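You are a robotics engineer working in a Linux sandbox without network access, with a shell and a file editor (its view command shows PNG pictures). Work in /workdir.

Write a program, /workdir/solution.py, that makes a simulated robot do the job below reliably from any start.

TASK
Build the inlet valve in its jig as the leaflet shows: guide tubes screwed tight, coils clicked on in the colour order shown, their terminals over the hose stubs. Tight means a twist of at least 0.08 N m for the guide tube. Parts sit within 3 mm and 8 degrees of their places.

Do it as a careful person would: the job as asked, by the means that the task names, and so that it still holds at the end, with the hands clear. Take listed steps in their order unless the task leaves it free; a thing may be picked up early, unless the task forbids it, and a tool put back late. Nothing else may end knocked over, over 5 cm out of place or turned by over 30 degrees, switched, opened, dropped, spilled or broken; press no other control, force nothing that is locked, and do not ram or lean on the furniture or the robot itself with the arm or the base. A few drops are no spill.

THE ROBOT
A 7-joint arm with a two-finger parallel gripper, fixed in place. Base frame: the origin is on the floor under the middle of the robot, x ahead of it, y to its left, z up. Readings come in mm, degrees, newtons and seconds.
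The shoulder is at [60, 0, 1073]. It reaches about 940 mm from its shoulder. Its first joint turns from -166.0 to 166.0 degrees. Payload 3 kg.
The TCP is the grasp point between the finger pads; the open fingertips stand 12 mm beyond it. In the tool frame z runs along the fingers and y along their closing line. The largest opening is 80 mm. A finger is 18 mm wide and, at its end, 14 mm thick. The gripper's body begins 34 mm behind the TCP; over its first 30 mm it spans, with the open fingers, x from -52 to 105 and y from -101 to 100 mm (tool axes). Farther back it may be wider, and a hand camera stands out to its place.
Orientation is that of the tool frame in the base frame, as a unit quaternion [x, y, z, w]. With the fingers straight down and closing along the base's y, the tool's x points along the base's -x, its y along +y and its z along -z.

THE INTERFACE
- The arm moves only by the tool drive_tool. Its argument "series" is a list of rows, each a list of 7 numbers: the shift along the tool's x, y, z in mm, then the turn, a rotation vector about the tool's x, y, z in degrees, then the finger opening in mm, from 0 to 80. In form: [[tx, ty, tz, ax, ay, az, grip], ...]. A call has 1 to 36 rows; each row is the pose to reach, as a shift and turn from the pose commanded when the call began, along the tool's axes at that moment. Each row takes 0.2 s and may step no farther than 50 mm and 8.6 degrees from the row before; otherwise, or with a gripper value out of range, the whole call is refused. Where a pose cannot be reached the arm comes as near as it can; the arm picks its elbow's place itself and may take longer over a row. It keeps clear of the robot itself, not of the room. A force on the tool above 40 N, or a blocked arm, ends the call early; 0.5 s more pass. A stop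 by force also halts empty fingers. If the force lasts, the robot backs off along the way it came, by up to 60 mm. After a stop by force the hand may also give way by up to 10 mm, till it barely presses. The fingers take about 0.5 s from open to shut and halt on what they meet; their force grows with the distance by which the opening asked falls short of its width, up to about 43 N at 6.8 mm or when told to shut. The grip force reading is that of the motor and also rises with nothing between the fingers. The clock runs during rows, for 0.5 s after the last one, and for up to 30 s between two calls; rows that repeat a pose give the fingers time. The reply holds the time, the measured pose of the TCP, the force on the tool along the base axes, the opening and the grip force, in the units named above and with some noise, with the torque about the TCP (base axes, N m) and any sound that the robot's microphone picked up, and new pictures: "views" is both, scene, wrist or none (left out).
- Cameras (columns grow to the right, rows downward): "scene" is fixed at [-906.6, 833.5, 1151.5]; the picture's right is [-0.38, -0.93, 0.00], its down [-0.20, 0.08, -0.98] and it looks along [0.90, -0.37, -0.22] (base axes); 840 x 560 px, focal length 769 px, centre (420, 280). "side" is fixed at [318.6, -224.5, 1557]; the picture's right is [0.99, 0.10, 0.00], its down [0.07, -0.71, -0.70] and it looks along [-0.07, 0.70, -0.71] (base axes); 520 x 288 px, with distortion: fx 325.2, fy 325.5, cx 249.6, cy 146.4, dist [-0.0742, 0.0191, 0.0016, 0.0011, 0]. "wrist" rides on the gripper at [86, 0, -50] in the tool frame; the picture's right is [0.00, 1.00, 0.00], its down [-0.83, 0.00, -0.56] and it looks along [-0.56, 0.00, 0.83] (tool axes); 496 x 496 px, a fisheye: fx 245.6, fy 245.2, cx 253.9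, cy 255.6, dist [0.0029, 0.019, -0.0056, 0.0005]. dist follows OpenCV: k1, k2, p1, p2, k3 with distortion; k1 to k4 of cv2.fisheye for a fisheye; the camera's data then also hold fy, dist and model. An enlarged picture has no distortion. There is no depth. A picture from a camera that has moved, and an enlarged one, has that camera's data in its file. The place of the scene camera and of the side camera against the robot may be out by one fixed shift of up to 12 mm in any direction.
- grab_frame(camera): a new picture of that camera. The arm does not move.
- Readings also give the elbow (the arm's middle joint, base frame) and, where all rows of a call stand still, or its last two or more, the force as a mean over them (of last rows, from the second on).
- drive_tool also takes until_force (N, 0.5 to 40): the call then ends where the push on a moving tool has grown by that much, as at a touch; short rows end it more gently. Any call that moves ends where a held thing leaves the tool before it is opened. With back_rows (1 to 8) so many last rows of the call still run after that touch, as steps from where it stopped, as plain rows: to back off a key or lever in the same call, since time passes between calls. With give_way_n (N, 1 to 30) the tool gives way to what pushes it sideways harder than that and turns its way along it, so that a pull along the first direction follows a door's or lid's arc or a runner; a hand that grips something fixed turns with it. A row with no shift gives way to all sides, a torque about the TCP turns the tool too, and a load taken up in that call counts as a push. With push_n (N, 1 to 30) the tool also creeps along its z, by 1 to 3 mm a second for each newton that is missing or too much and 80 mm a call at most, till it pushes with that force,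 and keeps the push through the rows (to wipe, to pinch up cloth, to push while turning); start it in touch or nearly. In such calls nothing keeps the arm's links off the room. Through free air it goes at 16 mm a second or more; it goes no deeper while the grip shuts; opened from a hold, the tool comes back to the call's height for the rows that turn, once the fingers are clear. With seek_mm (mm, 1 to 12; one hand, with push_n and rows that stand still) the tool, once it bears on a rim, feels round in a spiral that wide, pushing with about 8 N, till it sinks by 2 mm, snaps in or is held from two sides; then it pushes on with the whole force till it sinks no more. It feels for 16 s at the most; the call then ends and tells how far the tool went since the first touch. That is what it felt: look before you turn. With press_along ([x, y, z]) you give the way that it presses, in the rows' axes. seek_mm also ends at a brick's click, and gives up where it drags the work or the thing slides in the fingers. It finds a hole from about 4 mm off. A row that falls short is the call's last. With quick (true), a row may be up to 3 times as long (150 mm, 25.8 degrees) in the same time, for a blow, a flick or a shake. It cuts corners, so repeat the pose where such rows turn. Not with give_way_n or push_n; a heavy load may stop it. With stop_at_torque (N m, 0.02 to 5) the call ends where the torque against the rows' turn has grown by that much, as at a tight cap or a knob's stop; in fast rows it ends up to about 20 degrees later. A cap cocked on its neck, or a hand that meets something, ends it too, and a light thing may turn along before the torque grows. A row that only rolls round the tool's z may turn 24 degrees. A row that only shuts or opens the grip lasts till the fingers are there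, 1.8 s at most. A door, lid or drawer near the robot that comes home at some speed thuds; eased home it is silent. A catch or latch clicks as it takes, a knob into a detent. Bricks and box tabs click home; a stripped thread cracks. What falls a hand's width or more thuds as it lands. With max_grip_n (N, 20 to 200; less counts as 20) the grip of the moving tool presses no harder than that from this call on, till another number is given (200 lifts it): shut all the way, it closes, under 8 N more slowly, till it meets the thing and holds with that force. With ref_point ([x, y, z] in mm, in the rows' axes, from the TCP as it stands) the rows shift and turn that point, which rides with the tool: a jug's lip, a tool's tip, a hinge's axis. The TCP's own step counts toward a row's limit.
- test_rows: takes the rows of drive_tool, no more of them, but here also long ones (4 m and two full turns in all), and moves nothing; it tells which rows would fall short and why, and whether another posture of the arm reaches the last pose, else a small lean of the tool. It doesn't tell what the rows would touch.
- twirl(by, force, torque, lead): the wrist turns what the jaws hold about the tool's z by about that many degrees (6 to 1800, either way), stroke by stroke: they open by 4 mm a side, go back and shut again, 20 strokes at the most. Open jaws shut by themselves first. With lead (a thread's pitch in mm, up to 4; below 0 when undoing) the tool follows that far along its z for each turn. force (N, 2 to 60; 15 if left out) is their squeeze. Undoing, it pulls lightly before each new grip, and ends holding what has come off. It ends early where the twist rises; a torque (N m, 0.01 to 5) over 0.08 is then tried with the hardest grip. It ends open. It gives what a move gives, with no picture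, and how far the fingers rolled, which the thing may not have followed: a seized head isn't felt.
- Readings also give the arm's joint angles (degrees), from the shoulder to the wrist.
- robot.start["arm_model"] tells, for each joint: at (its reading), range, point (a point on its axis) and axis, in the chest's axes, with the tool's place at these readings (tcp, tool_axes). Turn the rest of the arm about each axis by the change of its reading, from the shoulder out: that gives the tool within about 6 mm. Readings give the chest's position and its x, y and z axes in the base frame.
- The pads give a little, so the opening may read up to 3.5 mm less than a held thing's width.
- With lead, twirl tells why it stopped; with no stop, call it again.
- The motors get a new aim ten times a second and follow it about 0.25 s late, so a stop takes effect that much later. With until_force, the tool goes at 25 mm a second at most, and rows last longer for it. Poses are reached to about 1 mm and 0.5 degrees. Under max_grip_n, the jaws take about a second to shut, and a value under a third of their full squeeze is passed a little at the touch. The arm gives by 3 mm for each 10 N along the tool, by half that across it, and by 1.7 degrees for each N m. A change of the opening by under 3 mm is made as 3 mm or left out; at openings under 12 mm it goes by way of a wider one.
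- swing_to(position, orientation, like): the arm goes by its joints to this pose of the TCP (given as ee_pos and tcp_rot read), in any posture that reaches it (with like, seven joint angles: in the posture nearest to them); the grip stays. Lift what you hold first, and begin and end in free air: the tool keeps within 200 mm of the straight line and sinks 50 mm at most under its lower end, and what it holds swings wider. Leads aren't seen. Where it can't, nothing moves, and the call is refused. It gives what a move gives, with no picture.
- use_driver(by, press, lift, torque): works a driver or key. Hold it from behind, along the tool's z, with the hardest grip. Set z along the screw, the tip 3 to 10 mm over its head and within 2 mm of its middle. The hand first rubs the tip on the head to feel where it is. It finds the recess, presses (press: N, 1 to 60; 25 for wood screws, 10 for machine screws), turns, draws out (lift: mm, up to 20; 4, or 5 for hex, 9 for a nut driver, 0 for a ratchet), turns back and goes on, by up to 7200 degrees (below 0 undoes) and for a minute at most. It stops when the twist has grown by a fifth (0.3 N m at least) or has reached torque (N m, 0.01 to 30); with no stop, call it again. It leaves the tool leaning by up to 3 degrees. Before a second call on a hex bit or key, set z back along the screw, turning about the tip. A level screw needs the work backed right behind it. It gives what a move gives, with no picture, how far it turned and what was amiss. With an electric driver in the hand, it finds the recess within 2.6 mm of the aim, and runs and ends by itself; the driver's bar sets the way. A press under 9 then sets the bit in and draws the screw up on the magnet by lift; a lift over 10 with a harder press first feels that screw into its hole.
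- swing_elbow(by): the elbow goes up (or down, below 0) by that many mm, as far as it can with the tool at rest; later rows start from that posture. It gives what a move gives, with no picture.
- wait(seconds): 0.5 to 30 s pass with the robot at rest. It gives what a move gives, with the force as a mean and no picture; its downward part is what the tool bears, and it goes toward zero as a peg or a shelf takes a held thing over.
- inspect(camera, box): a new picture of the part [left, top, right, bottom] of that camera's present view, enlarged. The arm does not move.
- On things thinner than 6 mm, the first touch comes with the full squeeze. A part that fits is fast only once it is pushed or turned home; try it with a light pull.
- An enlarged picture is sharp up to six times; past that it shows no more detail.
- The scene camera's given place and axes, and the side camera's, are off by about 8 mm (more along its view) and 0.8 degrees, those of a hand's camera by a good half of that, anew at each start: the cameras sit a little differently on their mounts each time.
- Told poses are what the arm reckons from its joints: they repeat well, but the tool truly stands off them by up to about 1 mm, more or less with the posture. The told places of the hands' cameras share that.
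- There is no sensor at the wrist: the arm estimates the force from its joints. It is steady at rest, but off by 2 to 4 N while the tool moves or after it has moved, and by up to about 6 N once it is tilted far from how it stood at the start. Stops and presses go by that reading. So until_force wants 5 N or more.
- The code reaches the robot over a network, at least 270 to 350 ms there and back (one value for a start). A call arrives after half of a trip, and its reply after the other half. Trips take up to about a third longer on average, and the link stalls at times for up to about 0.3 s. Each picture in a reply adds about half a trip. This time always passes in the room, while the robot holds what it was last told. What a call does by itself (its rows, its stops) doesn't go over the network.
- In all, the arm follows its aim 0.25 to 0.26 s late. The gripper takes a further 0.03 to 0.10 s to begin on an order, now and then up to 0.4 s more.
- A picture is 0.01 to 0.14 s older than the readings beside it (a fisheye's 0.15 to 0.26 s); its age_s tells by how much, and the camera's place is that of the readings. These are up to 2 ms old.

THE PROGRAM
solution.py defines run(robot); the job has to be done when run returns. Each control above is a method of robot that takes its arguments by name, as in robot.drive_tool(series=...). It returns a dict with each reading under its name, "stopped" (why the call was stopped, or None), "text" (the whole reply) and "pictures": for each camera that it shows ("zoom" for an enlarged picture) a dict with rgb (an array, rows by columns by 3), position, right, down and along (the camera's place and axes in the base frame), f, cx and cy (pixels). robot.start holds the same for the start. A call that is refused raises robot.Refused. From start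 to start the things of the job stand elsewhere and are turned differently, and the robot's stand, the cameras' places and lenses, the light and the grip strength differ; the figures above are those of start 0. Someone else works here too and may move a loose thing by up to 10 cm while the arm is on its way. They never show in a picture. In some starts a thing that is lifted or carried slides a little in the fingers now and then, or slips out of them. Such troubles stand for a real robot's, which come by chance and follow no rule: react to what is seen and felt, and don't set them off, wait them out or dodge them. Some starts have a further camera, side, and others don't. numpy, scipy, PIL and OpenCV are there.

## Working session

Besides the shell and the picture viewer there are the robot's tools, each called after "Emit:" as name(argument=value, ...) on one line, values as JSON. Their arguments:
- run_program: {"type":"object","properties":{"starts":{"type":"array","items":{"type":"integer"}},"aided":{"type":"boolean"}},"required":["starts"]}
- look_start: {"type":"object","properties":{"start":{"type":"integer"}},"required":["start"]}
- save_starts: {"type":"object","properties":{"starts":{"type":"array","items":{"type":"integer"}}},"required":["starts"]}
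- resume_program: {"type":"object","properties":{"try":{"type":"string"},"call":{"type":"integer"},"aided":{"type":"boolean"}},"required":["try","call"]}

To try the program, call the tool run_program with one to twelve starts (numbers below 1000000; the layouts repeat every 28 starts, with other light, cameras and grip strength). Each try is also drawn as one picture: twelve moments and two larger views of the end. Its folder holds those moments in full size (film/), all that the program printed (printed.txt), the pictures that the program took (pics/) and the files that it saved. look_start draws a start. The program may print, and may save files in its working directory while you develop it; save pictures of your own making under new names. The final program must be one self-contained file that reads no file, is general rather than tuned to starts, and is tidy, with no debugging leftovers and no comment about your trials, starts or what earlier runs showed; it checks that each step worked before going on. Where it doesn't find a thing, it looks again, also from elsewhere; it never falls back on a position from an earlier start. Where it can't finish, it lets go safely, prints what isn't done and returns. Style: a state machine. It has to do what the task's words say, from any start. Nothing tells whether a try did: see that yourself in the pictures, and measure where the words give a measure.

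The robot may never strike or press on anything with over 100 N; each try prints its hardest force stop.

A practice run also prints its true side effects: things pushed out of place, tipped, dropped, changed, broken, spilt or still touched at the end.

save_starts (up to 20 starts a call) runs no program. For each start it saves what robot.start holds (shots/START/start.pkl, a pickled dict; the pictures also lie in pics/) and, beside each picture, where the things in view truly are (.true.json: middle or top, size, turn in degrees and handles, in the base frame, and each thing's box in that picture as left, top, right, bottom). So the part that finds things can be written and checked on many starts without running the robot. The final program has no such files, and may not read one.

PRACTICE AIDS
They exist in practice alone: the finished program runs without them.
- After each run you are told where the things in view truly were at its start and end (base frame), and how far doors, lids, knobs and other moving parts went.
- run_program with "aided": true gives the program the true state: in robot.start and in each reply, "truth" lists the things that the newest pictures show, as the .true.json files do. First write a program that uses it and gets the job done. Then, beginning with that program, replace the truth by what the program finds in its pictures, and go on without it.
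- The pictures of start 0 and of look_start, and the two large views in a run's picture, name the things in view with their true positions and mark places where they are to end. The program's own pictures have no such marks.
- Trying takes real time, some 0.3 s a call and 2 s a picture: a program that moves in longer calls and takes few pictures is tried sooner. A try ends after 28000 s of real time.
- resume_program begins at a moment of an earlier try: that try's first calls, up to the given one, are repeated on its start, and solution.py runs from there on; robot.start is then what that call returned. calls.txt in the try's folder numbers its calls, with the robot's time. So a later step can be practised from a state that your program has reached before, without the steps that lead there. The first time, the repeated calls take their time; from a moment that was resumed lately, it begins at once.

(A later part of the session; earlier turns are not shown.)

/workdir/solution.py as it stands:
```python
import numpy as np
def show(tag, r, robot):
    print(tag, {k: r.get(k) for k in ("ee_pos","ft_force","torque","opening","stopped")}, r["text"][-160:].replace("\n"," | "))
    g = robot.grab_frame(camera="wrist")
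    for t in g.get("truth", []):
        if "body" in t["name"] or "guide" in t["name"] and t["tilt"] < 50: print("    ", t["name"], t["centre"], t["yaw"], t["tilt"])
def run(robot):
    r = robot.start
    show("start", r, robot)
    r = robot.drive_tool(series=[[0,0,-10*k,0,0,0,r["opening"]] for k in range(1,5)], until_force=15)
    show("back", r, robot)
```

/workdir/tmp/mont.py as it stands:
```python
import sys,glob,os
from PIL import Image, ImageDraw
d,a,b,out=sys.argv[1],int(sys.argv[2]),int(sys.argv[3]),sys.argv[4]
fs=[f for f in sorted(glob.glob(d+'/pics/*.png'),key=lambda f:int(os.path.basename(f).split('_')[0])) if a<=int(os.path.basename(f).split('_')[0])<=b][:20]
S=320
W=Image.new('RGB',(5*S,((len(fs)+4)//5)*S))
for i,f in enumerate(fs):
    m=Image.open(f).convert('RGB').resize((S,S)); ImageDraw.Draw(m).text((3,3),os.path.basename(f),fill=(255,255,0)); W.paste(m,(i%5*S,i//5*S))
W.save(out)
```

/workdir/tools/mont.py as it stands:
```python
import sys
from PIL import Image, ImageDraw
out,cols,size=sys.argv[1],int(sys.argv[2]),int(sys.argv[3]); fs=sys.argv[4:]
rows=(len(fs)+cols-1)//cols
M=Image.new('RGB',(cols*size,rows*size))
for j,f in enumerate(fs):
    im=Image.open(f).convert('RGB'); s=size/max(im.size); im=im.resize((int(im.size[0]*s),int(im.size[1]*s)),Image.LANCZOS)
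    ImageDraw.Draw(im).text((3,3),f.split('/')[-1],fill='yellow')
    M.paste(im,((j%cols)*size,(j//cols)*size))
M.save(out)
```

```bash
cd /workdir; cp tmp/final_v5.py solution.py; cmp solution.py runs/036_start219/solution.py && echo restored; tail -60 runs/035_start210/calls.txt | tr '\n' ';'; ls runs/035_start210/pics | grep png | sort -n | tail -22 | tr '\n' ' '; cat src/l_eyes.py
```

```text
restored
810 1731.0 s inspect;811 1736.1 s drive_tool;812 1737.9 s swing_to;813 1739.4 s wait;814 1739.7 s inspect;815 1744.6 s swing_to;816 1745.9 s wait;817 1746.2 s inspect;818 1749.0 s swing_to;819 1750.3 s wait;820 1750.6 s inspect;821 1756.5 s swing_to;822 1757.9 s wait;823 1758.2 s inspect;824 1760.8 s swing_to;825 1762.1 s wait;826 1762.5 s inspect;827 1765.5 s swing_to;828 1766.9 s wait;829 1767.2 s inspect;830 1770.8 s swing_to;831 1772.2 s wait;832 1772.6 s inspect;833 1775.3 s swing_to;834 1776.6 s wait;835 1776.9 s inspect;836 1782.2 s swing_to;837 1783.5 s wait;838 1783.9 s inspect;839 1786.2 s swing_to;840 1787.5 s wait;841 1788.1 s inspect;842 1794.0 s swing_to;843 1795.3 s wait;844 1795.7 s inspect;845 1797.8 s swing_to;846 1799.2 s wait;847 1799.5 s inspect;848 1802.6 s drive_tool;849 1803.6 s drive_tool;850 1805.7 s swing_to;851 1807.1 s wait;852 1807.4 s inspect;853 1810.3 s swing_to;854 1811.7 s wait;855 1812.0 s inspect;856 1815.1 s swing_to;857 1816.5 s wait;858 1816.9 s inspect;859 1823.0 s swing_to;860 1824.3 s wait;861 1824.6 s inspect;862 1826.8 s swing_to;863 1828.1 s wait;864 1828.5 s inspect;865 1831.8 s swing_to;866 1833.2 s wait;867 1833.5 s inspect;868 1839.2 s swing_to;869 1840.2 s drive_tool;863_zoom.png 864_zoom.png 872_zoom.png 875_zoom.png 879_zoom.png 882_zoom.png 885_zoom.png 888_zoom.png 891_zoom.png 894_zoom.png 897_zoom.png 900_zoom.png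 904_zoom.png 907_zoom.png 910_zoom.png 913_zoom.png 918_zoom.png 921_zoom.png 924_zoom.png 927_zoom.png 930_zoom.png 933_zoom.png # ---------------------------------------------------------------------------------------------------------------------
# Looking about
# ---------------------------------------------------------------------------------------------------------------------

CALIBRATION_SIGHTS = ((0, 55, 260), (0, 34, 200), (0, 2, 220), (-80, 34, 210), (80, 34, 210), (170, 30, 220))
ROLLS = (70, -70, 40, -40)


class Eyes:
    """Takes the hand camera to places and looks."""

    def __init__(self, hand, room, planner):
        self.hand, self.room, self.planner = hand, room, planner

    def look(self, point, radius, without=None):
        """A picture of a place, knowing what may hide things in it."""
        view = self.hand.look(point, radius)
        view.blockers += [(part.kind.shape, part.frame) for part in self.room.parts
                          if part is not without and view.inside(view.project(part.middle), -150)]
        view.blockers += [(BODY, self.room.body), (SLAB, self.room.board), (LEAFLET, self.room.leaflet)]
        return view

    def look_twice(self, point, radius, without=None):
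        """Pictures of a place with the hand rolled about its axis, if there is room for that, and as it stands."""
        hand, start, views = self.hand, self.hand.aim, []
        low, high, now = hand.kinematics.low[6], hand.kinematics.high[6], hand.posture[6]
        for roll in sorted(ROLLS, key=lambda roll: abs(now + roll - (low + high) / 2) - 3 * abs(roll)):
            way = np.array([start @ spin(roll * share) for share in np.linspace(0.1, 1, 10)])
            if low + 15 < now + roll < high - 15 and self.planner.margins(way, hand.opening).min() > 2:
                hand.glide(way[-1])
                views.append(self.look(point, radius, without))
                hand.glide(start)
                break
        return views + [self.look(point, radius, without)]

    def go_to_sight(self, point, distance, yaw, pitch):
        """Points the camera at a place from about the given side; tells whether it got there."""
        out = heading(self.room.board[:3, 1])
        changes = grid([0, 20, -20, 40, -40], [0, 10, -10])
        tools = np.array([self.hand.aimed(point, distance, out + yaw + a, pitch + b) for a, b in changes])
        postures, costs = self.planner.reach(tools)
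        costs += np.abs(changes).sum(1) / 10 + tightness(self.planner.margins(tools, OPEN) - 8)
        for k in np.argsort(costs)[:min(3, np.isfinite(costs).sum())]:
            with suppress(NoWay):
                self.planner.travel(tools[k], postures[k])
                return True
        return False

    def views(self, point, radius, distance, count, without=None, shun=(), side=np.zeros(3)):
        """Pictures of a place from directions well apart, away from those of the shunned views and toward a side."""
        tools, postures, costs, sights = self.planner.viewpoints(point, distance, without)
        views = []
        while len(views) < count:
            total = costs + np.abs(postures - self.hand.posture).max(1) / 200 - 5 * sights @ side
            for others, apart, weight in ((views, 38, 0.25), (shun, 30, 0.1)):
                for view in others:
                    between = np.degrees(np.arccos(np.clip(sights @ unit(view.eye - point), -1, 1)))
                    total += weight * np.maximum(apart - between, 0)
            k = total.argmin()
            if np.isinf(total[k]):
                break
            costs[k] = np.inf
            with suppress(NoWay):
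                self.planner.travel(tools[k], postures[k])
                views.append(self.look(point, radius, without))
        return views

    def find_body(self, yaw, pitch):
        """Finds the board's edges and the valve body from above; tells whether the body showed."""
        room = self.room
        if not self.go_to_sight(room.board[:3, 3], 400, yaw, pitch):
            return False
        board = settle_board(room.board, self.hand.look(room.board[:3, 3], 520))
        board, score = locate_body(board, [self.hand.look(carry(board, BODY.middle), 130)], 14)
        if score > 0.4:
            room.board = board
            room.move_body(board)
        return score > 0.4

    def survey_body(self):
        """Measures the valve body from all round, be it in its jig or on the jig's rim; tells whether it showed."""
        room = self.room
        views = self.views(carry(room.body, BODY.middle), 125, 270, 3)
        if not views:
            return False
        for view in views:
            view.blockers = view.blockers[:1]
        starts = (room.board, room.body, locate_body(raised(room.board, 5), views, 14)[0])
        body = max((fit(BODY, start, views, (4, 2.5, 1.5, 0.8, 0.5)) for start in starts),
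                   key=lambda fitted: evidence(BODY, fitted, views))
        if room.in_jig(body):
            body = fit(BODY, room.board, views, (2, 1.2, 0.7, 0.5), LEVEL)
        seen = support(BODY, body, views) > 0.3
        if seen:
            room.move_body(body)
        return seen

    def find_leaflet(self, yaw):
        """Finds the leaflet's pose; tells whether it showed."""
        board = self.room.board
        if not self.go_to_sight(carry(board, [0, 260, 130]), 430, yaw, 52):
            return False
        view = self.hand.look(carry(board, [0, 250, 110]), 420)
        leaflet = fit(LEAFLET, search_leaflet(board, [view]), [view], (14, 10, 6, 4, 2))
        seen = support(LEAFLET, leaflet, [view], 1.5) > 0.55
        if seen:
            self.room.leaflet = leaflet
        return seen

    def read_leaflet(self, yaw):
        """The coils' colours in the leaflet's order, or None."""
        panel = carry(self.room.leaflet, PANEL)
        if not self.go_to_sight(panel, 330, yaw, 50):
            return None
        return read_colours(self.room.leaflet, self.hand.look(panel, 70))

    def calibrate(self):
        """Finds how the hand camera sits, from sights of the valve body; tells whether they agree."""
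        hand, room = self.hand, self.room
        views, frames = [], []
        for yaw, pitch, distance in CALIBRATION_SIGHTS:
            if self.go_to_sight(carry(room.body, BODY.middle), distance, yaw, pitch):
                view = hand.look(carry(room.body, BODY.middle), 115)
                frame, score = locate_body(room.body, [view], 24 if yaw else 14)
                if score > 0.4:
                    views.append(view)
                    frames.append(frame)
        if len(views) < 4:
            return False
        rows = np.concatenate([np.c_[np.eye(3), -view.frame[:3, :3]] for view in views])
        solution = np.linalg.lstsq(rows, np.concatenate([frame[:3, 3] for frame in frames]), rcond=None)[0]
        correction = hand.correction @ shift(*solution[3:])
        for view in views:
            view.frame = view.told @ correction
        body = pose(frames[1][:3, :3], solution[:3])
        body, hand.correction = calibrate(BODY, body, views, correction, (3, 2, 1.2, 0.8, 0.5))
        room.board = room.body = body
        return min(support(BODY, body, [view]) for view in views) > 0.35

    def centre_camera(self):
        """Refines the calibration for close work: as the hand rolls about its axis, the body must seem to stay put."""
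        hand, room, planner = self.hand, self.room, self.planner
        for height in (90, 120, 150, 180):
            tools = np.array([room.body @ spin(yaw) @ pose(DOWN, Z * height) for yaw in range(0, 360, 15)])
            if planner.margins(tools, hand.opening).min() > 2:
                break
        postures, costs = planner.reach(tools)
        k = (costs + np.abs(postures[:, 6] - (hand.kinematics.low[6] + hand.kinematics.high[6]) / 2) / 10).argmin()
        planner.travel(tools[k], postures[k])
        rows, places = [], []
        for roll in (-135, -45, 45, 135):
            hand.glide(tools[k] @ spin(roll))
            body = fit(BODY, room.body, [self.look(carry(room.body, Z * SEAT_RIM), 80)], (2, 1.2, 0.7, 0.5), LEVEL)
            rows.append(np.c_[np.eye(2), -hand.tool[:2, :2]])
            places.append(body[:2, 3])
        off = np.linalg.lstsq(np.concatenate(rows), np.concatenate(places), rcond=None)[0][2:]
        hand.correction = inverse(MOUNT) @ shift(*off) @ hand.camera
```

```bash
cd /workdir; python3 tmp/mont.py runs/035_start210 872 933 tmp/m210.png
```

```text
(no output)
```

View /workdir/tmp/m210.png

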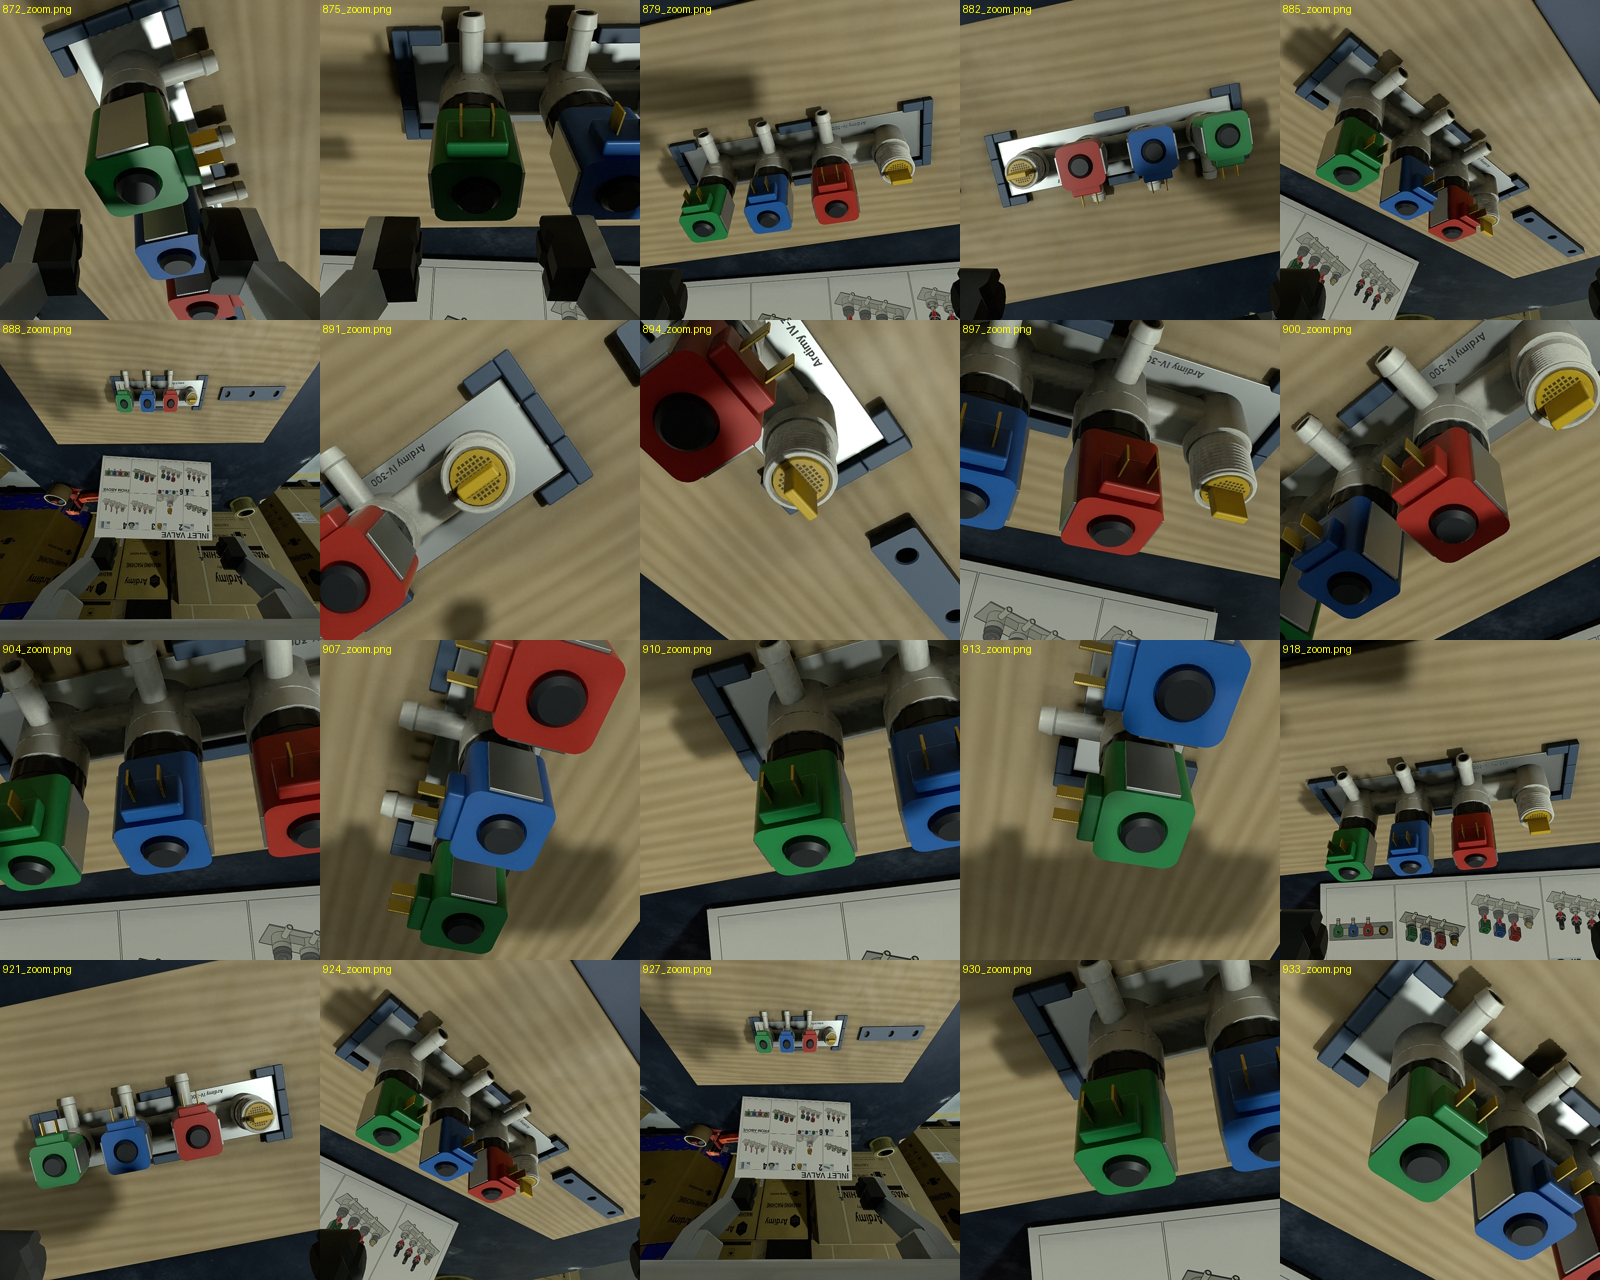

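Emit:
run_program(starts=[224,225,227,228,229,230])

```text
start 224: the program ran to its end; ended at 1802 s after 866 calls; force stops 0; side effects: none; picture: runs/039_start224/film.png
truly, at the start (base frame, mm): diaphragm middle [391.0, 439.0, 764.0], turned 43.0 degrees; plunger middle [63.0, 595.0, 768.0], turned -82.0 degrees; diaphragm middle [178.0, 395.0, 764.0], turned -111.0 degrees; plunger middle [240.0, 552.0, 768.0], turned -30.0 degrees; diaphragm middle [183.0, 675.0, 764.0], turned 22.0 degrees; plunger middle [114.0, 457.0, 768.0], turned -166.0 degrees; inlet strainer middle [15.0, 715.0, 767.0], turned -97.0 degrees; guide tube middle [420.0, 194.0, 767.0], turned 8.0 degrees; red coil middle [320.0, 483.0, 769.0], turned 46.0 degrees; guide tube middle [188.0, 317.0, 759.0], turned -124.0 degrees; blue coil middle [267.0, 295.0, 769.0], turned 170.0 degrees; guide tube middle [361.0, 255.0, 767.0], turned -124.0 degrees; green coil middle [545.0, 209.0, 755.0], turned 59.0 degrees; inlet valve body middle [241.0, 454.0, 778.0], turned -45.0 degrees; inlet valve board middle [247.0, 460.0, 751.0], turned -45.0 degrees; inlet valve leaflet middle [430.0, 688.0, 873.0], turned -36.0 degrees
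truly, at the end (base frame, mm): diaphragm middle [265.0, 441.0, 786.0], turned 48.0 degrees; diaphragm middle [230.0, 477.0, 786.0], turned -132.0 degrees; diaphragm middle [300.0, 406.0, 786.0], turned -33.0 degrees; inlet strainer middle [194.0, 512.0, 801.0], turned 136.0 degrees; guide tube middle [265.0, 441.0, 808.0], turned -6.0 degrees; red coil middle [224.0, 471.0, 816.0], turned -45.0 degrees; guide tube middle [300.0, 406.0, 808.0], turned -34.0 degrees; blue coil middle [260.0, 436.0, 816.0], turned -45.0 degrees; guide tube middle [230.0, 477.0, 808.0], turned -164.0 degrees; green coil middle [295.0, 401.0, 816.0], turned -44.0 degrees; inlet valve body middle [241.0, 453.0, 778.0], turned -45.0 degrees; inlet valve board middle [247.0, 460.0, 751.0], turned -45.0 degrees; inlet valve leaflet middle [430.0, 688.0, 873.0], turned -36.0 degrees
truly, parts that move: first clear tape length turns from 0 (shut) to 140 (open) degrees: -0 at the start, -0 to -0 on the way, -0 at the end; orange gun brake knob turns from 0 (shut) to 180 (open) degrees: 0 at the start, 0 to 0 on the way, 0 at the end; orange gun hub turns from 0 (shut) to 360 (open) degrees: -0 at the start, -0 to -0 on the way, -0 at the end
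GRASP: the fingers didn't close on the diaphragm as they should
The inlet valve is built.

start 225: the program ran to its end; ended at 1890 s after 857 calls; force stops 1, the hardest at 40 N; side effects: none; picture: runs/039_start225/film.png
truly, at the start (base frame, mm): diaphragm middle [130.0, 427.0, 764.0], turned -120.0 degrees; plunger middle [122.0, 530.0, 768.0], turned 61.0 degrees; diaphragm middle [85.0, 444.0, 764.0], turned -172.0 degrees; plunger middle [39.0, 763.0, 754.0], turned 160.0 degrees; diaphragm middle [320.0, 494.0, 764.0], turned 141.0 degrees; plunger middle [175.0, 690.0, 768.0], turned 15.0 degrees; inlet strainer middle [61.0, 513.0, 767.0], turned 123.0 degrees; guide tube middle [452.0, 158.0, 760.0], turned -56.0 degrees; red coil middle [420.0, 301.0, 769.0], turned 28.0 degrees; guide tube middle [464.0, 236.0, 767.0], turned 26.0 degrees; blue coil middle [326.0, 139.0, 756.0], turned -77.0 degrees; guide tube middle [389.0, 251.0, 767.0], turned 23.0 degrees; green coil middle [588.0, 331.0, 761.0], turned 94.0 degrees
truly, at the end (base frame, mm): diaphragm middle [264.0, 442.0, 786.0], turned -140.0 degrees; diaphragm middle [300.0, 407.0, 786.0], turned 169.0 degrees; diaphragm middle [229.0, 478.0, 786.0], turned 170.0 degrees; inlet strainer middle [194.0, 513.0, 801.0], turned 136.0 degrees; guide tube middle [300.0, 407.0, 808.0], turned 12.0 degrees; red coil middle [224.0, 472.0, 816.0], turned -45.0 degrees; guide tube middle [264.0, 442.0, 808.0], turned -28.0 degrees; blue coil middle [259.0, 437.0, 816.0], turned -45.0 degrees; guide tube middle [229.0, 477.0, 808.0], turned -172.0 degrees; green coil middle [294.0, 401.0, 816.0], turned -45.0 degrees; inlet valve body middle [240.0, 454.0, 778.0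], turned -45.0 degrees; inlet valve board middle [247.0, 460.0, 751.0], turned -45.0 degrees; inlet valve leaflet middle [341.0, 735.0, 873.0], turned -49.0 degrees
truly, parts that move: orange gun brake knob turns from 0 (shut) to 180 (open) degrees: 0 at the start, 0 to 0 on the way, 0 at the end; orange gun hub turns from 0 (shut) to 360 (open) degrees: -0 at the start, -0 to -0 on the way, -0 at the end
The inlet valve is built.

start 227: the program ran to its end; ended at 2043 s after 971 calls; force stops 1, the hardest at 40 N; side effects: none; picture: runs/039_start227/film.png
truly, at the start (base frame, mm): diaphragm middle [427.0, 624.0, 764.0], turned -116.0 degrees; plunger middle [557.0, 455.0, 768.0], turned -109.0 degrees; diaphragm middle [374.0, 535.0, 763.0], turned -145.0 degrees; plunger middle [356.0, 421.0, 745.0], turned -87.0 degrees; diaphragm middle [397.0, 359.0, 764.0], turned 51.0 degrees; plunger middle [488.0, 657.0, 754.0], turned -177.0 degrees; inlet strainer middle [547.0, 638.0, 767.0], turned 54.0 degrees; guide tube middle [618.0, 206.0, 766.0], turned 15.0 degrees; red coil middle [547.0, 144.0, 769.0], turned 48.0 degrees; guide tube middle [586.0, -62.0, 759.0], turned -105.0 degrees; blue coil middle [493.0, 58.0, 769.0], turned 0.0 degrees; guide tube middle [517.0, -2.0, 767.0], turned -139.0 degrees; green coil middle [598.0, 291.0, 769.0], turned 47.0 degrees; inlet valve body middle [491.0, 300.0, 778.0], turned -90.0 degrees; inlet valve board middle [500.0, 300.0, 751.0], turned -90.0 degrees
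truly, at the end (base frame, mm): diaphragm middle [499.0, 226.0, 786.0], turned -106.0 degrees; plunger middle [500.0, 326.0, 802.0], turned -124.0 degrees; diaphragm middle [500.0, 276.0, 786.0], turned -155.0 degrees; plunger middle [500.0, 276.0, 802.0], turned 98.0 degrees; diaphragm middle [499.0, 326.0, 786.0], turned 33.0 degrees; inlet strainer middle [500.0, 375.0, 801.0], turned -91.0 degrees; guide tube middle [500.0, 226.0, 808.0], turned 166.0 degrees; red coil middle [492.0, 325.0, 816.0], turned -90.0 degrees; guide tube middle [500.0, 276.0, 808.0], turned -49.0 degrees; blue coil middle [492.0, 275.0, 816.0], turned -90.0 degrees; guide tube middle [500.0, 326.0, 808.0], turned -32.0 degrees; green coil middle [492.0, 225.0, 816.0], turned -90.0 degrees; inlet valve body middle [491.0, 301.0, 778.0], turned -90.0 degrees; inlet valve board middle [500.0, 300.0, 751.0], turned -90.0 degrees; inlet valve leaflet middle [771.0, 401.0, 873.0], turned -92.0 degrees
truly, parts that move: orange gun brake knob turns from 0 (shut) to 180 (open) degrees: 0 at the start, 0 to 0 on the way, 0 at the end; orange gun hub turns from 0 (shut) to 360 (open) degrees: -0 at the start, -0 to -0 on the way, -0 at the end
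The inlet valve is built.

start 228: the program ran to its end; ended at 1949 s after 914 calls; force stops 0; side effects: none; picture: runs/039_start228/film.png
truly, at the start (base frame, mm): diaphragm middle [224.0, 476.0, 750.0], turned -41.0 degrees; plunger middle [199.0, 516.0, 745.0], turned -38.0 degrees; diaphragm middle [69.0, 692.0, 764.0], turned 65.0 degrees; plunger middle [55.0, 808.0, 768.0], turned -15.0 degrees; diaphragm middle [120.0, 681.0, 764.0], turned -67.0 degrees; plunger middle [348.0, 727.0, 768.0], turned -55.0 degrees; inlet strainer middle [362.0, 662.0, 767.0], turned 46.0 degrees; guide tube middle [401.0, 616.0, 767.0], turned 52.0 degrees; red coil middle [308.0, 507.0, 769.0], turned -140.0 degrees; guide tube middle [431.0, 505.0, 767.0], turned -68.0 degrees; blue coil middle [449.0, 324.0, 769.0], turned 45.0 degrees; guide tube middle [592.0, 483.0, 767.0], turned 123.0 degrees; green coil middle [179.0, 568.0, 769.0], turned 20.0 degrees; inlet valve body middle [312.0, 595.0, 778.0], turned -45.0 degrees; inlet valve board middle [318.0, 601.0, 751.0], turned -45.0 degrees
truly, at the end (base frame, mm): diaphragm middle [372.0, 548.0, 786.0], turned 77.0 degrees; plunger middle [336.0, 583.0, 802.0], turned 52.0 degrees; diaphragm middle [336.0, 584.0, 786.0], turned 32.0 degrees; diaphragm middle [301.0, 619.0, 786.0], turned -78.0 degrees; inlet strainer middle [266.0, 654.0, 801.0], turned 135.0 degrees; guide tube middle [301.0, 618.0, 808.0], turned -166.0 degrees; red coil middle [295.0, 613.0, 816.0], turned -45.0 degrees; guide tube middle [336.0, 583.0, 808.0], turned 174.0 degrees; blue coil middle [331.0, 578.0, 816.0], turned -45.0 degrees; guide tube middle [371.0, 548.0, 808.0], turned 11.0 degrees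; green coil middle [366.0, 543.0, 816.0], turned -45.0 degrees; inlet valve body middle [312.0, 595.0, 778.0], turned -45.0 degrees; inlet valve board middle [318.0, 601.0, 751.0], turned -45.0 degrees; inlet valve leaflet middle [512.0, 809.0, 873.0], turned -55.0 degrees
truly, parts that move: orange gun brake knob turns from 0 (shut) to 180 (open) degrees: 0 at the start, 0 to 0 on the way, 0 at the end
The inlet valve is built.

start 229: the program ran to its end; ended at 1844 s after 892 calls; force stops 0; side effects: none; picture: runs/039_start229/film.png
truly, at the start (base frame, mm): diaphragm middle [463.0, 99.0, 764.0], turned 48.0 degrees; plunger middle [440.0, 191.0, 768.0], turned -32.0 degrees; diaphragm middle [604.0, 225.0, 764.0], turned -176.0 degrees; plunger middle [475.0, 359.0, 768.0], turned 8.0 degrees; diaphragm middle [671.0, 230.0, 764.0], turned -19.0 degrees; plunger middle [617.0, 406.0, 768.0], turned -161.0 degrees; inlet strainer middle [511.0, 560.0, 753.0], turned 93.0 degrees; guide tube middle [666.0, 306.0, 767.0], turned -120.0 degrees; red coil middle [586.0, -76.0, 769.0], turned -95.0 degrees; guide tube middle [617.0, -231.0, 753.0], turned 141.0 degrees; blue coil middle [527.0, -176.0, 762.0], turned 173.0 degrees; guide tube middle [633.0, 105.0, 767.0], turned 70.0 degrees; green coil middle [372.0, 93.0, 756.0], turned -96.0 degrees; inlet valve body middle [541.0, 200.0, 778.0], turned -90.0 degrees; inlet valve board middle [550.0, 200.0, 751.0], turned -90.0 degrees
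truly, at the end (base frame, mm): diaphragm middle [550.0, 125.0, 786.0], turned 58.0 degrees; plunger middle [549.0, 225.0, 802.0], turned -31.0 degrees; diaphragm middle [549.0, 224.0, 786.0], turned -158.0 degrees; plunger middle [550.0, 174.0, 802.0], turned -30.0 degrees; diaphragm middle [550.0, 174.0, 786.0], turned -6.0 degrees; plunger middle [550.0, 125.0, 802.0], turned -141.0 degrees; inlet strainer middle [550.0, 275.0, 801.0], turned 90.0 degrees; guide tube middle [550.0, 124.0, 808.0], turned 123.0 degrees; red coil middle [542.0, 224.0, 816.0], turned -90.0 degrees; guide tube middle [550.0, 174.0, 808.0], turned 106.0 degrees; blue coil middle [542.0, 174.0, 816.0], turned -90.0 degrees; guide tube middle [550.0, 224.0, 808.0], turned 147.0 degrees; green coil middle [542.0, 124.0, 816.0], turned -90.0 degrees; inlet valve body middle [541.0, 199.0, 778.0], turned -90.0 degrees; inlet valve board middle [550.0, 200.0, 751.0], turned -90.0 degrees; inlet valve leaflet middle [836.0, 251.0, 873.0], turned -95.0 degrees
truly, parts that move: orange gun brake knob turns from 0 (shut) to 180 (open) degrees: 0 at the start, 0 to 0 on the way, 0 at the end; orange gun hub turns from 0 (shut) to 360 (open) degrees: -0 at the start, -0 to -0 on the way, -0 at the end
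The inlet valve is built.

start 230: the program ran to its end; ended at 1782 s after 842 calls; force stops 0; side effects: none; picture: runs/039_start230/film.png
truly, at the start (base frame, mm): diaphragm middle [551.0, 443.0, 764.0], turned -118.0 degrees; plunger middle [477.0, 522.0, 768.0], turned 142.0 degrees; diaphragm middle [490.0, 395.0, 764.0], turned 136.0 degrees; plunger middle [485.0, 557.0, 768.0], turned 91.0 degrees; diaphragm middle [509.0, 628.0, 764.0], turned -40.0 degrees; plunger middle [558.0, 669.0, 754.0], turned 90.0 degrees; inlet strainer middle [546.0, 560.0, 767.0], turned -42.0 degrees; guide tube middle [520.0, 238.0, 767.0], turned 34.0 degrees; red coil middle [670.0, 50.0, 769.0], turned 18.0 degrees; guide tube middle [676.0, 208.0, 767.0], turned 178.0 degrees; blue coil middle [488.0, -29.0, 769.0], turned 1.0 degrees; guide tube middle [510.0, 83.0, 767.0], turned 66.0 degrees; green coil middle [707.0, 127.0, 769.0], turned 126.0 degrees; inlet valve body middle [591.0, 300.0, 778.0], turned -90.0 degrees
truly, at the end (base frame, mm): inlet strainer middle [600.0, 375.0, 801.0], turned -90.0 degrees; guide tube middle [600.0, 225.0, 808.0], turned 130.0 degrees; red coil middle [592.0, 325.0, 816.0], turned -90.0 degrees; guide tube middle [600.0, 325.0, 808.0], turned 111.0 degrees; blue coil middle [592.0, 275.0, 816.0], turned -90.0 degrees; guide tube middle [600.0, 275.0, 808.0], turned -49.0 degrees; green coil middle [592.0, 225.0, 816.0], turned -90.0 degrees; inlet valve body middle [591.0, 300.0, 778.0], turned -90.0 degrees; inlet valve board middle [600.0, 300.0, 751.0], turned -90.0 degrees; inlet valve leaflet middle [903.0, 272.0, 873.0], turned -74.0 degrees
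truly, parts that move: orange gun brake knob turns from 0 (shut) to 180 (open) degrees: 0 at the start, 0 to 0 on the way, 0 at the end; orange gun hub turns from 0 (shut) to 360 (open) degrees: -0 at the start, -0 to -0 on the way, -0 at the end
The inlet valve is built.
```

Emit:
run_program(starts=[231,232,236,237,240,243])

```text
start 231: the program ran to its end; ended at 2423 s after 1169 calls; force stops 0; side effects: none; picture: runs/040_start231/film.png
truly, at the start (base frame, mm): diaphragm middle [86.0, 599.0, 764.0], turned -105.0 degrees; plunger middle [33.0, 747.0, 768.0], turned 59.0 degrees; diaphragm middle [397.0, 560.0, 764.0], turned -48.0 degrees; plunger middle [334.0, 626.0, 768.0], turned 7.0 degrees; diaphragm middle [317.0, 682.0, 764.0], turned 58.0 degrees; plunger middle [128.0, 559.0, 768.0], turned -48.0 degrees; inlet strainer middle [260.0, 676.0, 767.0], turned -107.0 degrees; guide tube middle [271.0, 374.0, 761.0], turned -117.0 degrees; red coil middle [406.0, 347.0, 769.0], turned 91.0 degrees; guide tube middle [609.0, 382.0, 759.0], turned -48.0 degrees; blue coil middle [370.0, 241.0, 756.0], turned -50.0 degrees; guide tube middle [562.0, 478.0, 761.0], turned 52.0 degrees; green coil middle [458.0, 524.0, 769.0], turned 148.0 degrees; inlet valve body middle [277.0, 559.0, 778.0], turned -45.0 degrees; inlet valve board middle [283.0, 566.0, 751.0], turned -45.0 degrees; inlet valve leaflet middle [431.0, 825.0, 873.0], turned -39.0 degrees
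truly, at the end (base frame, mm): diaphragm middle [336.0, 512.0, 786.0], turned -134.0 degrees; plunger middle [336.0, 512.0, 802.0], turned -14.0 degrees; diaphragm middle [266.0, 583.0, 786.0], turned -43.0 degrees; plunger middle [266.0, 583.0, 802.0], turned 0.0 degrees; diaphragm middle [301.0, 548.0, 786.0], turned 50.0 degrees; plunger middle [301.0, 548.0, 802.0], turned -45.0 degrees; inlet strainer middle [230.0, 618.0, 801.0], turned 135.0 degrees; guide tube middle [265.0, 583.0, 808.0], turned -143.0 degrees; red coil middle [260.0, 578.0, 816.0], turned -45.0 degrees; guide tube middle [336.0, 512.0, 808.0], turned -22.0 degrees; blue coil middle [295.0, 542.0, 816.0], turned -46.0 degrees; guide tube middle [301.0, 548.0, 808.0], turned -63.0 degrees; green coil middle [331.0, 507.0, 816.0], turned -45.0 degrees; inlet valve body middle [277.0, 559.0, 778.0], turned -45.0 degrees; inlet valve board middle [283.0, 566.0, 751.0], turned -45.0 degrees; inlet valve leaflet middle [431.0, 825.0, 873.0], turned -39.0 degrees
truly, parts that move: orange gun brake knob turns from 0 (shut) to 180 (open) degrees: 0 at the start, 0 to 0 on the way, 0 at the end
INSERT: the part slipped out of the fingers
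The inlet valve is built.

start 232: the program ran to its end; ended at 1938 s after 874 calls; force stops 0; side effects: none; picture: runs/040_start232/film.png
truly, at the start (base frame, mm): diaphragm middle [448.0, 526.0, 750.0], turned -56.0 degrees; plunger middle [516.0, 370.0, 768.0], turned 58.0 degrees; diaphragm middle [581.0, 514.0, 750.0], turned 28.0 degrees; plunger middle [389.0, 390.0, 768.0], turned 77.0 degrees; diaphragm middle [579.0, 301.0, 764.0], turned -89.0 degrees; plunger middle [557.0, 241.0, 768.0], turned 107.0 degrees; inlet strainer middle [323.0, 187.0, 767.0], turned 46.0 degrees; guide tube middle [545.0, -142.0, 767.0], turned 86.0 degrees; red coil middle [341.0, -137.0, 769.0], turned 13.0 degrees; guide tube middle [439.0, -67.0, 767.0], turned -31.0 degrees; blue coil middle [563.0, -196.0, 769.0], turned -102.0 degrees; guide tube middle [553.0, 152.0, 767.0], turned -2.0 degrees; green coil middle [352.0, 45.0, 769.0], turned -39.0 degrees; inlet valve body middle [441.0, 150.0, 778.0], turned -90.0 degrees; inlet valve board middle [450.0, 150.0, 751.0], turned -90.0 degrees
truly, at the end (base frame, mm): diaphragm middle [451.0, 75.0, 786.0], turned -162.0 degrees; diaphragm middle [450.0, 124.0, 786.0], turned -50.0 degrees; diaphragm middle [450.0, 174.0, 786.0], turned -108.0 degrees; inlet strainer middle [450.0, 224.0, 801.0], turned 90.0 degrees; guide tube middle [450.0, 125.0, 808.0], turned 148.0 degrees; red coil middle [443.0, 174.0, 816.0], turned -90.0 degrees; guide tube middle [450.0, 175.0, 808.0], turned -20.0 degrees; blue coil middle [443.0, 124.0, 816.0], turned -90.0 degrees; guide tube middle [451.0, 75.0, 808.0], turned 99.0 degrees; green coil middle [443.0, 75.0, 816.0], turned -90.0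 degrees; inlet valve body middle [441.0, 149.0, 778.0], turned -90.0 degrees; inlet valve board middle [450.0, 150.0, 751.0], turned -90.0 degrees; inlet valve leaflet middle [722.0, 189.0, 873.0], turned -93.0 degrees
truly, parts that move: orange gun brake knob turns from 0 (shut) to 180 (open) degrees: 0 at the start, 0 to 0 on the way, 0 at the end; orange gun hub turns from 0 (shut) to 360 (open) degrees: -0 at the start, -0 to -0 on the way, -0 at the end
The inlet valve is built.

start 236: the program ran to its end; ended at 1993 s after 995 calls; force stops 0; side effects: none; picture: runs/040_start236/film.png
truly, at the start (base frame, mm): diaphragm middle [423.0, 526.0, 764.0], turned -40.0 degrees; plunger middle [380.0, 485.0, 768.0], turned -114.0 degrees; diaphragm middle [481.0, 530.0, 764.0], turned 115.0 degrees; plunger middle [336.0, 366.0, 768.0], turned 55.0 degrees; diaphragm middle [571.0, 227.0, 764.0], turned 164.0 degrees; plunger middle [595.0, 498.0, 745.0], turned -89.0 degrees; inlet strainer middle [323.0, 252.0, 767.0], turned -106.0 degrees; guide tube middle [464.0, 3.0, 767.0], turned -106.0 degrees; red coil middle [333.0, -87.0, 769.0], turned -164.0 degrees; guide tube middle [425.0, -88.0, 767.0], turned -158.0 degrees; blue coil middle [518.0, 202.0, 769.0], turned 30.0 degrees; guide tube middle [548.0, 80.0, 767.0], turned -163.0 degrees; green coil middle [607.0, -108.0, 755.0], turned 117.0 degrees; inlet valve body middle [441.0, 200.0, 778.0], turned -90.0 degrees; inlet valve board middle [450.0, 200.0, 751.0], turned -90.0 degrees
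truly, at the end (base frame, mm): diaphragm middle [450.0, 175.0, 786.0], turned -42.0 degrees; diaphragm middle [450.0, 125.0, 786.0], turned 122.0 degrees; diaphragm middle [450.0, 225.0, 786.0], turned 168.0 degrees; inlet strainer middle [450.0, 275.0, 801.0], turned -91.0 degrees; guide tube middle [450.0, 175.0, 808.0], turned -171.0 degrees; red coil middle [442.0, 225.0, 816.0], turned -90.0 degrees; guide tube middle [450.0, 125.0, 808.0], turned -89.0 degrees; blue coil middle [442.0, 175.0, 816.0], turned -90.0 degrees; guide tube middle [450.0, 225.0, 808.0], turned 116.0 degrees; green coil middle [442.0, 125.0, 816.0], turned -90.0 degrees; inlet valve body middle [441.0, 200.0, 778.0], turned -90.0 degrees; inlet valve board middle [450.0, 200.0, 751.0], turned -90.0 degrees; inlet valve leaflet middle [712.0, 165.0, 873.0], turned -91.0 degrees
truly, parts that move: orange gun brake knob turns from 0 (shut) to 180 (open) degrees: 0 at the start, 0 to 0 on the way, 0 at the end; orange gun hub turns from 0 (shut) to 360 (open) degrees: -0 at the start, -0 to -0 on the way, -0 at the end
INSERT: the guide tube has slid too far in the fingers
The inlet valve is built.

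start 237: the program ran to its end; ended at 1855 s after 895 calls; force stops 0; side effects: none; picture: runs/040_start237/film.png
truly, at the start (base frame, mm): diaphragm middle [197.0, 444.0, 750.0], turned 66.0 degrees; plunger middle [88.0, 564.0, 754.0], turned -136.0 degrees; diaphragm middle [445.0, 531.0, 764.0], turned 116.0 degrees; plunger middle [47.0, 695.0, 768.0], turned 62.0 degrees; diaphragm middle [248.0, 499.0, 764.0], turned -150.0 degrees; plunger middle [70.0, 708.0, 768.0], turned -70.0 degrees; inlet strainer middle [187.0, 706.0, 767.0], turned -178.0 degrees; guide tube middle [295.0, 696.0, 767.0], turned 23.0 degrees; red coil middle [407.0, 293.0, 769.0], turned -39.0 degrees; guide tube middle [319.0, 391.0, 767.0], turned -40.0 degrees; blue coil middle [597.0, 252.0, 756.0], turned 33.0 degrees; guide tube middle [393.0, 622.0, 767.0], turned -38.0 degrees; green coil middle [498.0, 422.0, 769.0], turned -42.0 degrees
truly, at the end (base frame, mm): diaphragm middle [371.0, 478.0, 786.0], turned 59.0 degrees; diaphragm middle [336.0, 513.0, 786.0], turned 118.0 degrees; diaphragm middle [300.0, 549.0, 786.0], turned -137.0 degrees; inlet strainer middle [265.0, 584.0, 801.0], turned 135.0 degrees; guide tube middle [371.0, 478.0, 808.0], turned 174.0 degrees; red coil middle [295.0, 543.0, 816.0], turned -45.0 degrees; guide tube middle [335.0, 513.0, 808.0], turned -7.0 degrees; blue coil middle [330.0, 508.0, 816.0], turned -45.0 degrees; guide tube middle [300.0, 548.0, 808.0], turned 160.0 degrees; green coil middle [366.0, 472.0, 816.0], turned -45.0 degrees; inlet valve body middle [312.0, 524.0, 778.0], turned -45.0 degrees; inlet valve board middle [318.0, 531.0, 751.0], turned -45.0 degrees; inlet valve leaflet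 middle [558.0, 706.0, 873.0], turned -48.0 degrees
truly, parts that move: orange gun brake knob turns from 0 (shut) to 180 (open) degrees: 0 at the start, 0 to 0 on the way, 0 at the end
INSERT: the guide tube has slid too far in the fingers
The inlet valve is built.

start 240: the program ran to its end; ended at 1736 s after 842 calls; force stops 0; side effects: none; picture: runs/040_start240/film.png
truly, at the start (base frame, mm): diaphragm middle [352.0, 378.0, 750.0], turned -97.0 degrees; plunger middle [378.0, 501.0, 768.0], turned 139.0 degrees; diaphragm middle [425.0, 352.0, 764.0], turned -48.0 degrees; plunger middle [469.0, 485.0, 768.0], turned 93.0 degrees; diaphragm middle [567.0, 384.0, 764.0], turned 126.0 degrees; plunger middle [470.0, 392.0, 768.0], turned -90.0 degrees; inlet strainer middle [481.0, 333.0, 767.0], turned 113.0 degrees; guide tube middle [537.0, -111.0, 767.0], turned -28.0 degrees; red coil middle [381.0, 183.0, 769.0], turned -14.0 degrees; guide tube middle [587.0, 276.0, 767.0], turned -118.0 degrees; blue coil middle [458.0, -203.0, 756.0], turned -6.0 degrees; guide tube middle [557.0, 97.0, 767.0], turned -127.0 degrees; green coil middle [600.0, -97.0, 769.0], turned 68.0 degrees; inlet valve body middle [491.0, 200.0, 778.0], turned -90.0 degrees; inlet valve board middle [500.0, 200.0, 751.0], turned -90.0 degrees; inlet valve leaflet middle [767.0, 197.0, 873.0], turned -91.0 degrees
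truly, at the end (base frame, mm): diaphragm middle [500.0, 126.0, 786.0], turned -111.0 degrees; plunger middle [500.0, 126.0, 802.0], turned 70.0 degrees; diaphragm middle [500.0, 225.0, 786.0], turned -78.0 degrees; plunger middle [501.0, 176.0, 802.0], turned 94.0 degrees; diaphragm middle [500.0, 176.0, 786.0], turned 136.0 degrees; plunger middle [501.0, 226.0, 802.0], turned -110.0 degrees; inlet strainer middle [500.0, 275.0, 801.0], turned 91.0 degrees; guide tube middle [500.0, 125.0, 808.0], turned 110.0 degrees; red coil middle [493.0, 225.0, 816.0], turned -90.0 degrees; guide tube middle [500.0, 225.0, 808.0], turned 130.0 degrees; blue coil middle [493.0, 175.0, 816.0], turned -90.0 degrees; guide tube middle [500.0, 175.0, 808.0], turned 127.0 degrees; green coil middle [493.0, 125.0, 816.0], turned -90.0 degrees; inlet valve body middle [491.0, 200.0, 778.0], turned -90.0 degrees; inlet valve board middle [500.0, 200.0, 751.0], turned -90.0 degrees; inlet valve leaflet middle [767.0, 197.0, 873.0], turned -91.0 degrees
truly, parts that move: orange gun brake knob turns from 0 (shut) to 180 (open) degrees: 0 at the start, 0 to 0 on the way, 0 at the end; orange gun hub turns from 0 (shut) to 360 (open) degrees: -0 at the start, -0 to -0 on the way, -0 at the end
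The inlet valve is built.

start 243: the program ran to its end; ended at 1700 s after 785 calls; force stops 0; side effects: none; picture: runs/040_start243/film.png
truly, at the start (base frame, mm): diaphragm middle [503.0, -138.0, 764.0], turned 24.0 degrees; plunger middle [585.0, 9.0, 754.0], turned -140.0 degrees; diaphragm middle [630.0, -42.0, 764.0], turned 149.0 degrees; plunger middle [677.0, -163.0, 768.0], turned -136.0 degrees; diaphragm middle [782.0, -171.0, 764.0], turned -98.0 degrees; plunger middle [865.0, -64.0, 768.0], turned -34.0 degrees; inlet strainer middle [856.0, 83.0, 753.0], turned -15.0 degrees; guide tube middle [604.0, -263.0, 767.0], turned -13.0 degrees; red coil middle [669.0, -235.0, 769.0], turned 96.0 degrees; guide tube middle [428.0, -372.0, 767.0], turned -38.0 degrees; blue coil middle [403.0, -431.0, 769.0], turned 130.0 degrees; guide tube middle [450.0, -179.0, 767.0], turned 143.0 degrees; green coil middle [349.0, -321.0, 769.0], turned -148.0 degrees
truly, at the end (base frame, mm): diaphragm middle [619.0, -159.0, 786.0], turned 37.0 degrees; diaphragm middle [584.0, -195.0, 786.0], turned 117.0 degrees; diaphragm middle [548.0, -230.0, 786.0], turned -150.0 degrees; inlet strainer middle [654.0, -124.0, 801.0], turned 45.0 degrees; guide tube middle [618.0, -160.0, 808.0], turned 123.0 degrees; red coil middle [613.0, -154.0, 816.0], turned -135.0 degrees; guide tube middle [548.0, -230.0, 808.0], turned 100.0 degrees; blue coil middle [578.0, -190.0, 816.0], turned -135.0 degrees; guide tube middle [583.0, -195.0, 808.0], turned 123.0 degrees; green coil middle [542.0, -225.0, 816.0], turned -135.0 degrees; inlet valve body middle [595.0, -171.0, 778.0], turned -135.0 degrees; inlet valve board middle [601.0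, -177.0, 751.0], turned -135.0 degrees; inlet valve leaflet middle [868.0, -298.0, 873.0], turned -138.0 degrees
truly, parts that move: orange gun brake knob turns from 0 (shut) to 180 (open) degrees: 0 at the start, 0 to 0 on the way, 0 at the end; orange gun hub turns from 0 (shut) to 360 (open) degrees: -0 at the start, -0 to -0 on the way, -0 at the end
The inlet valve is built.
```

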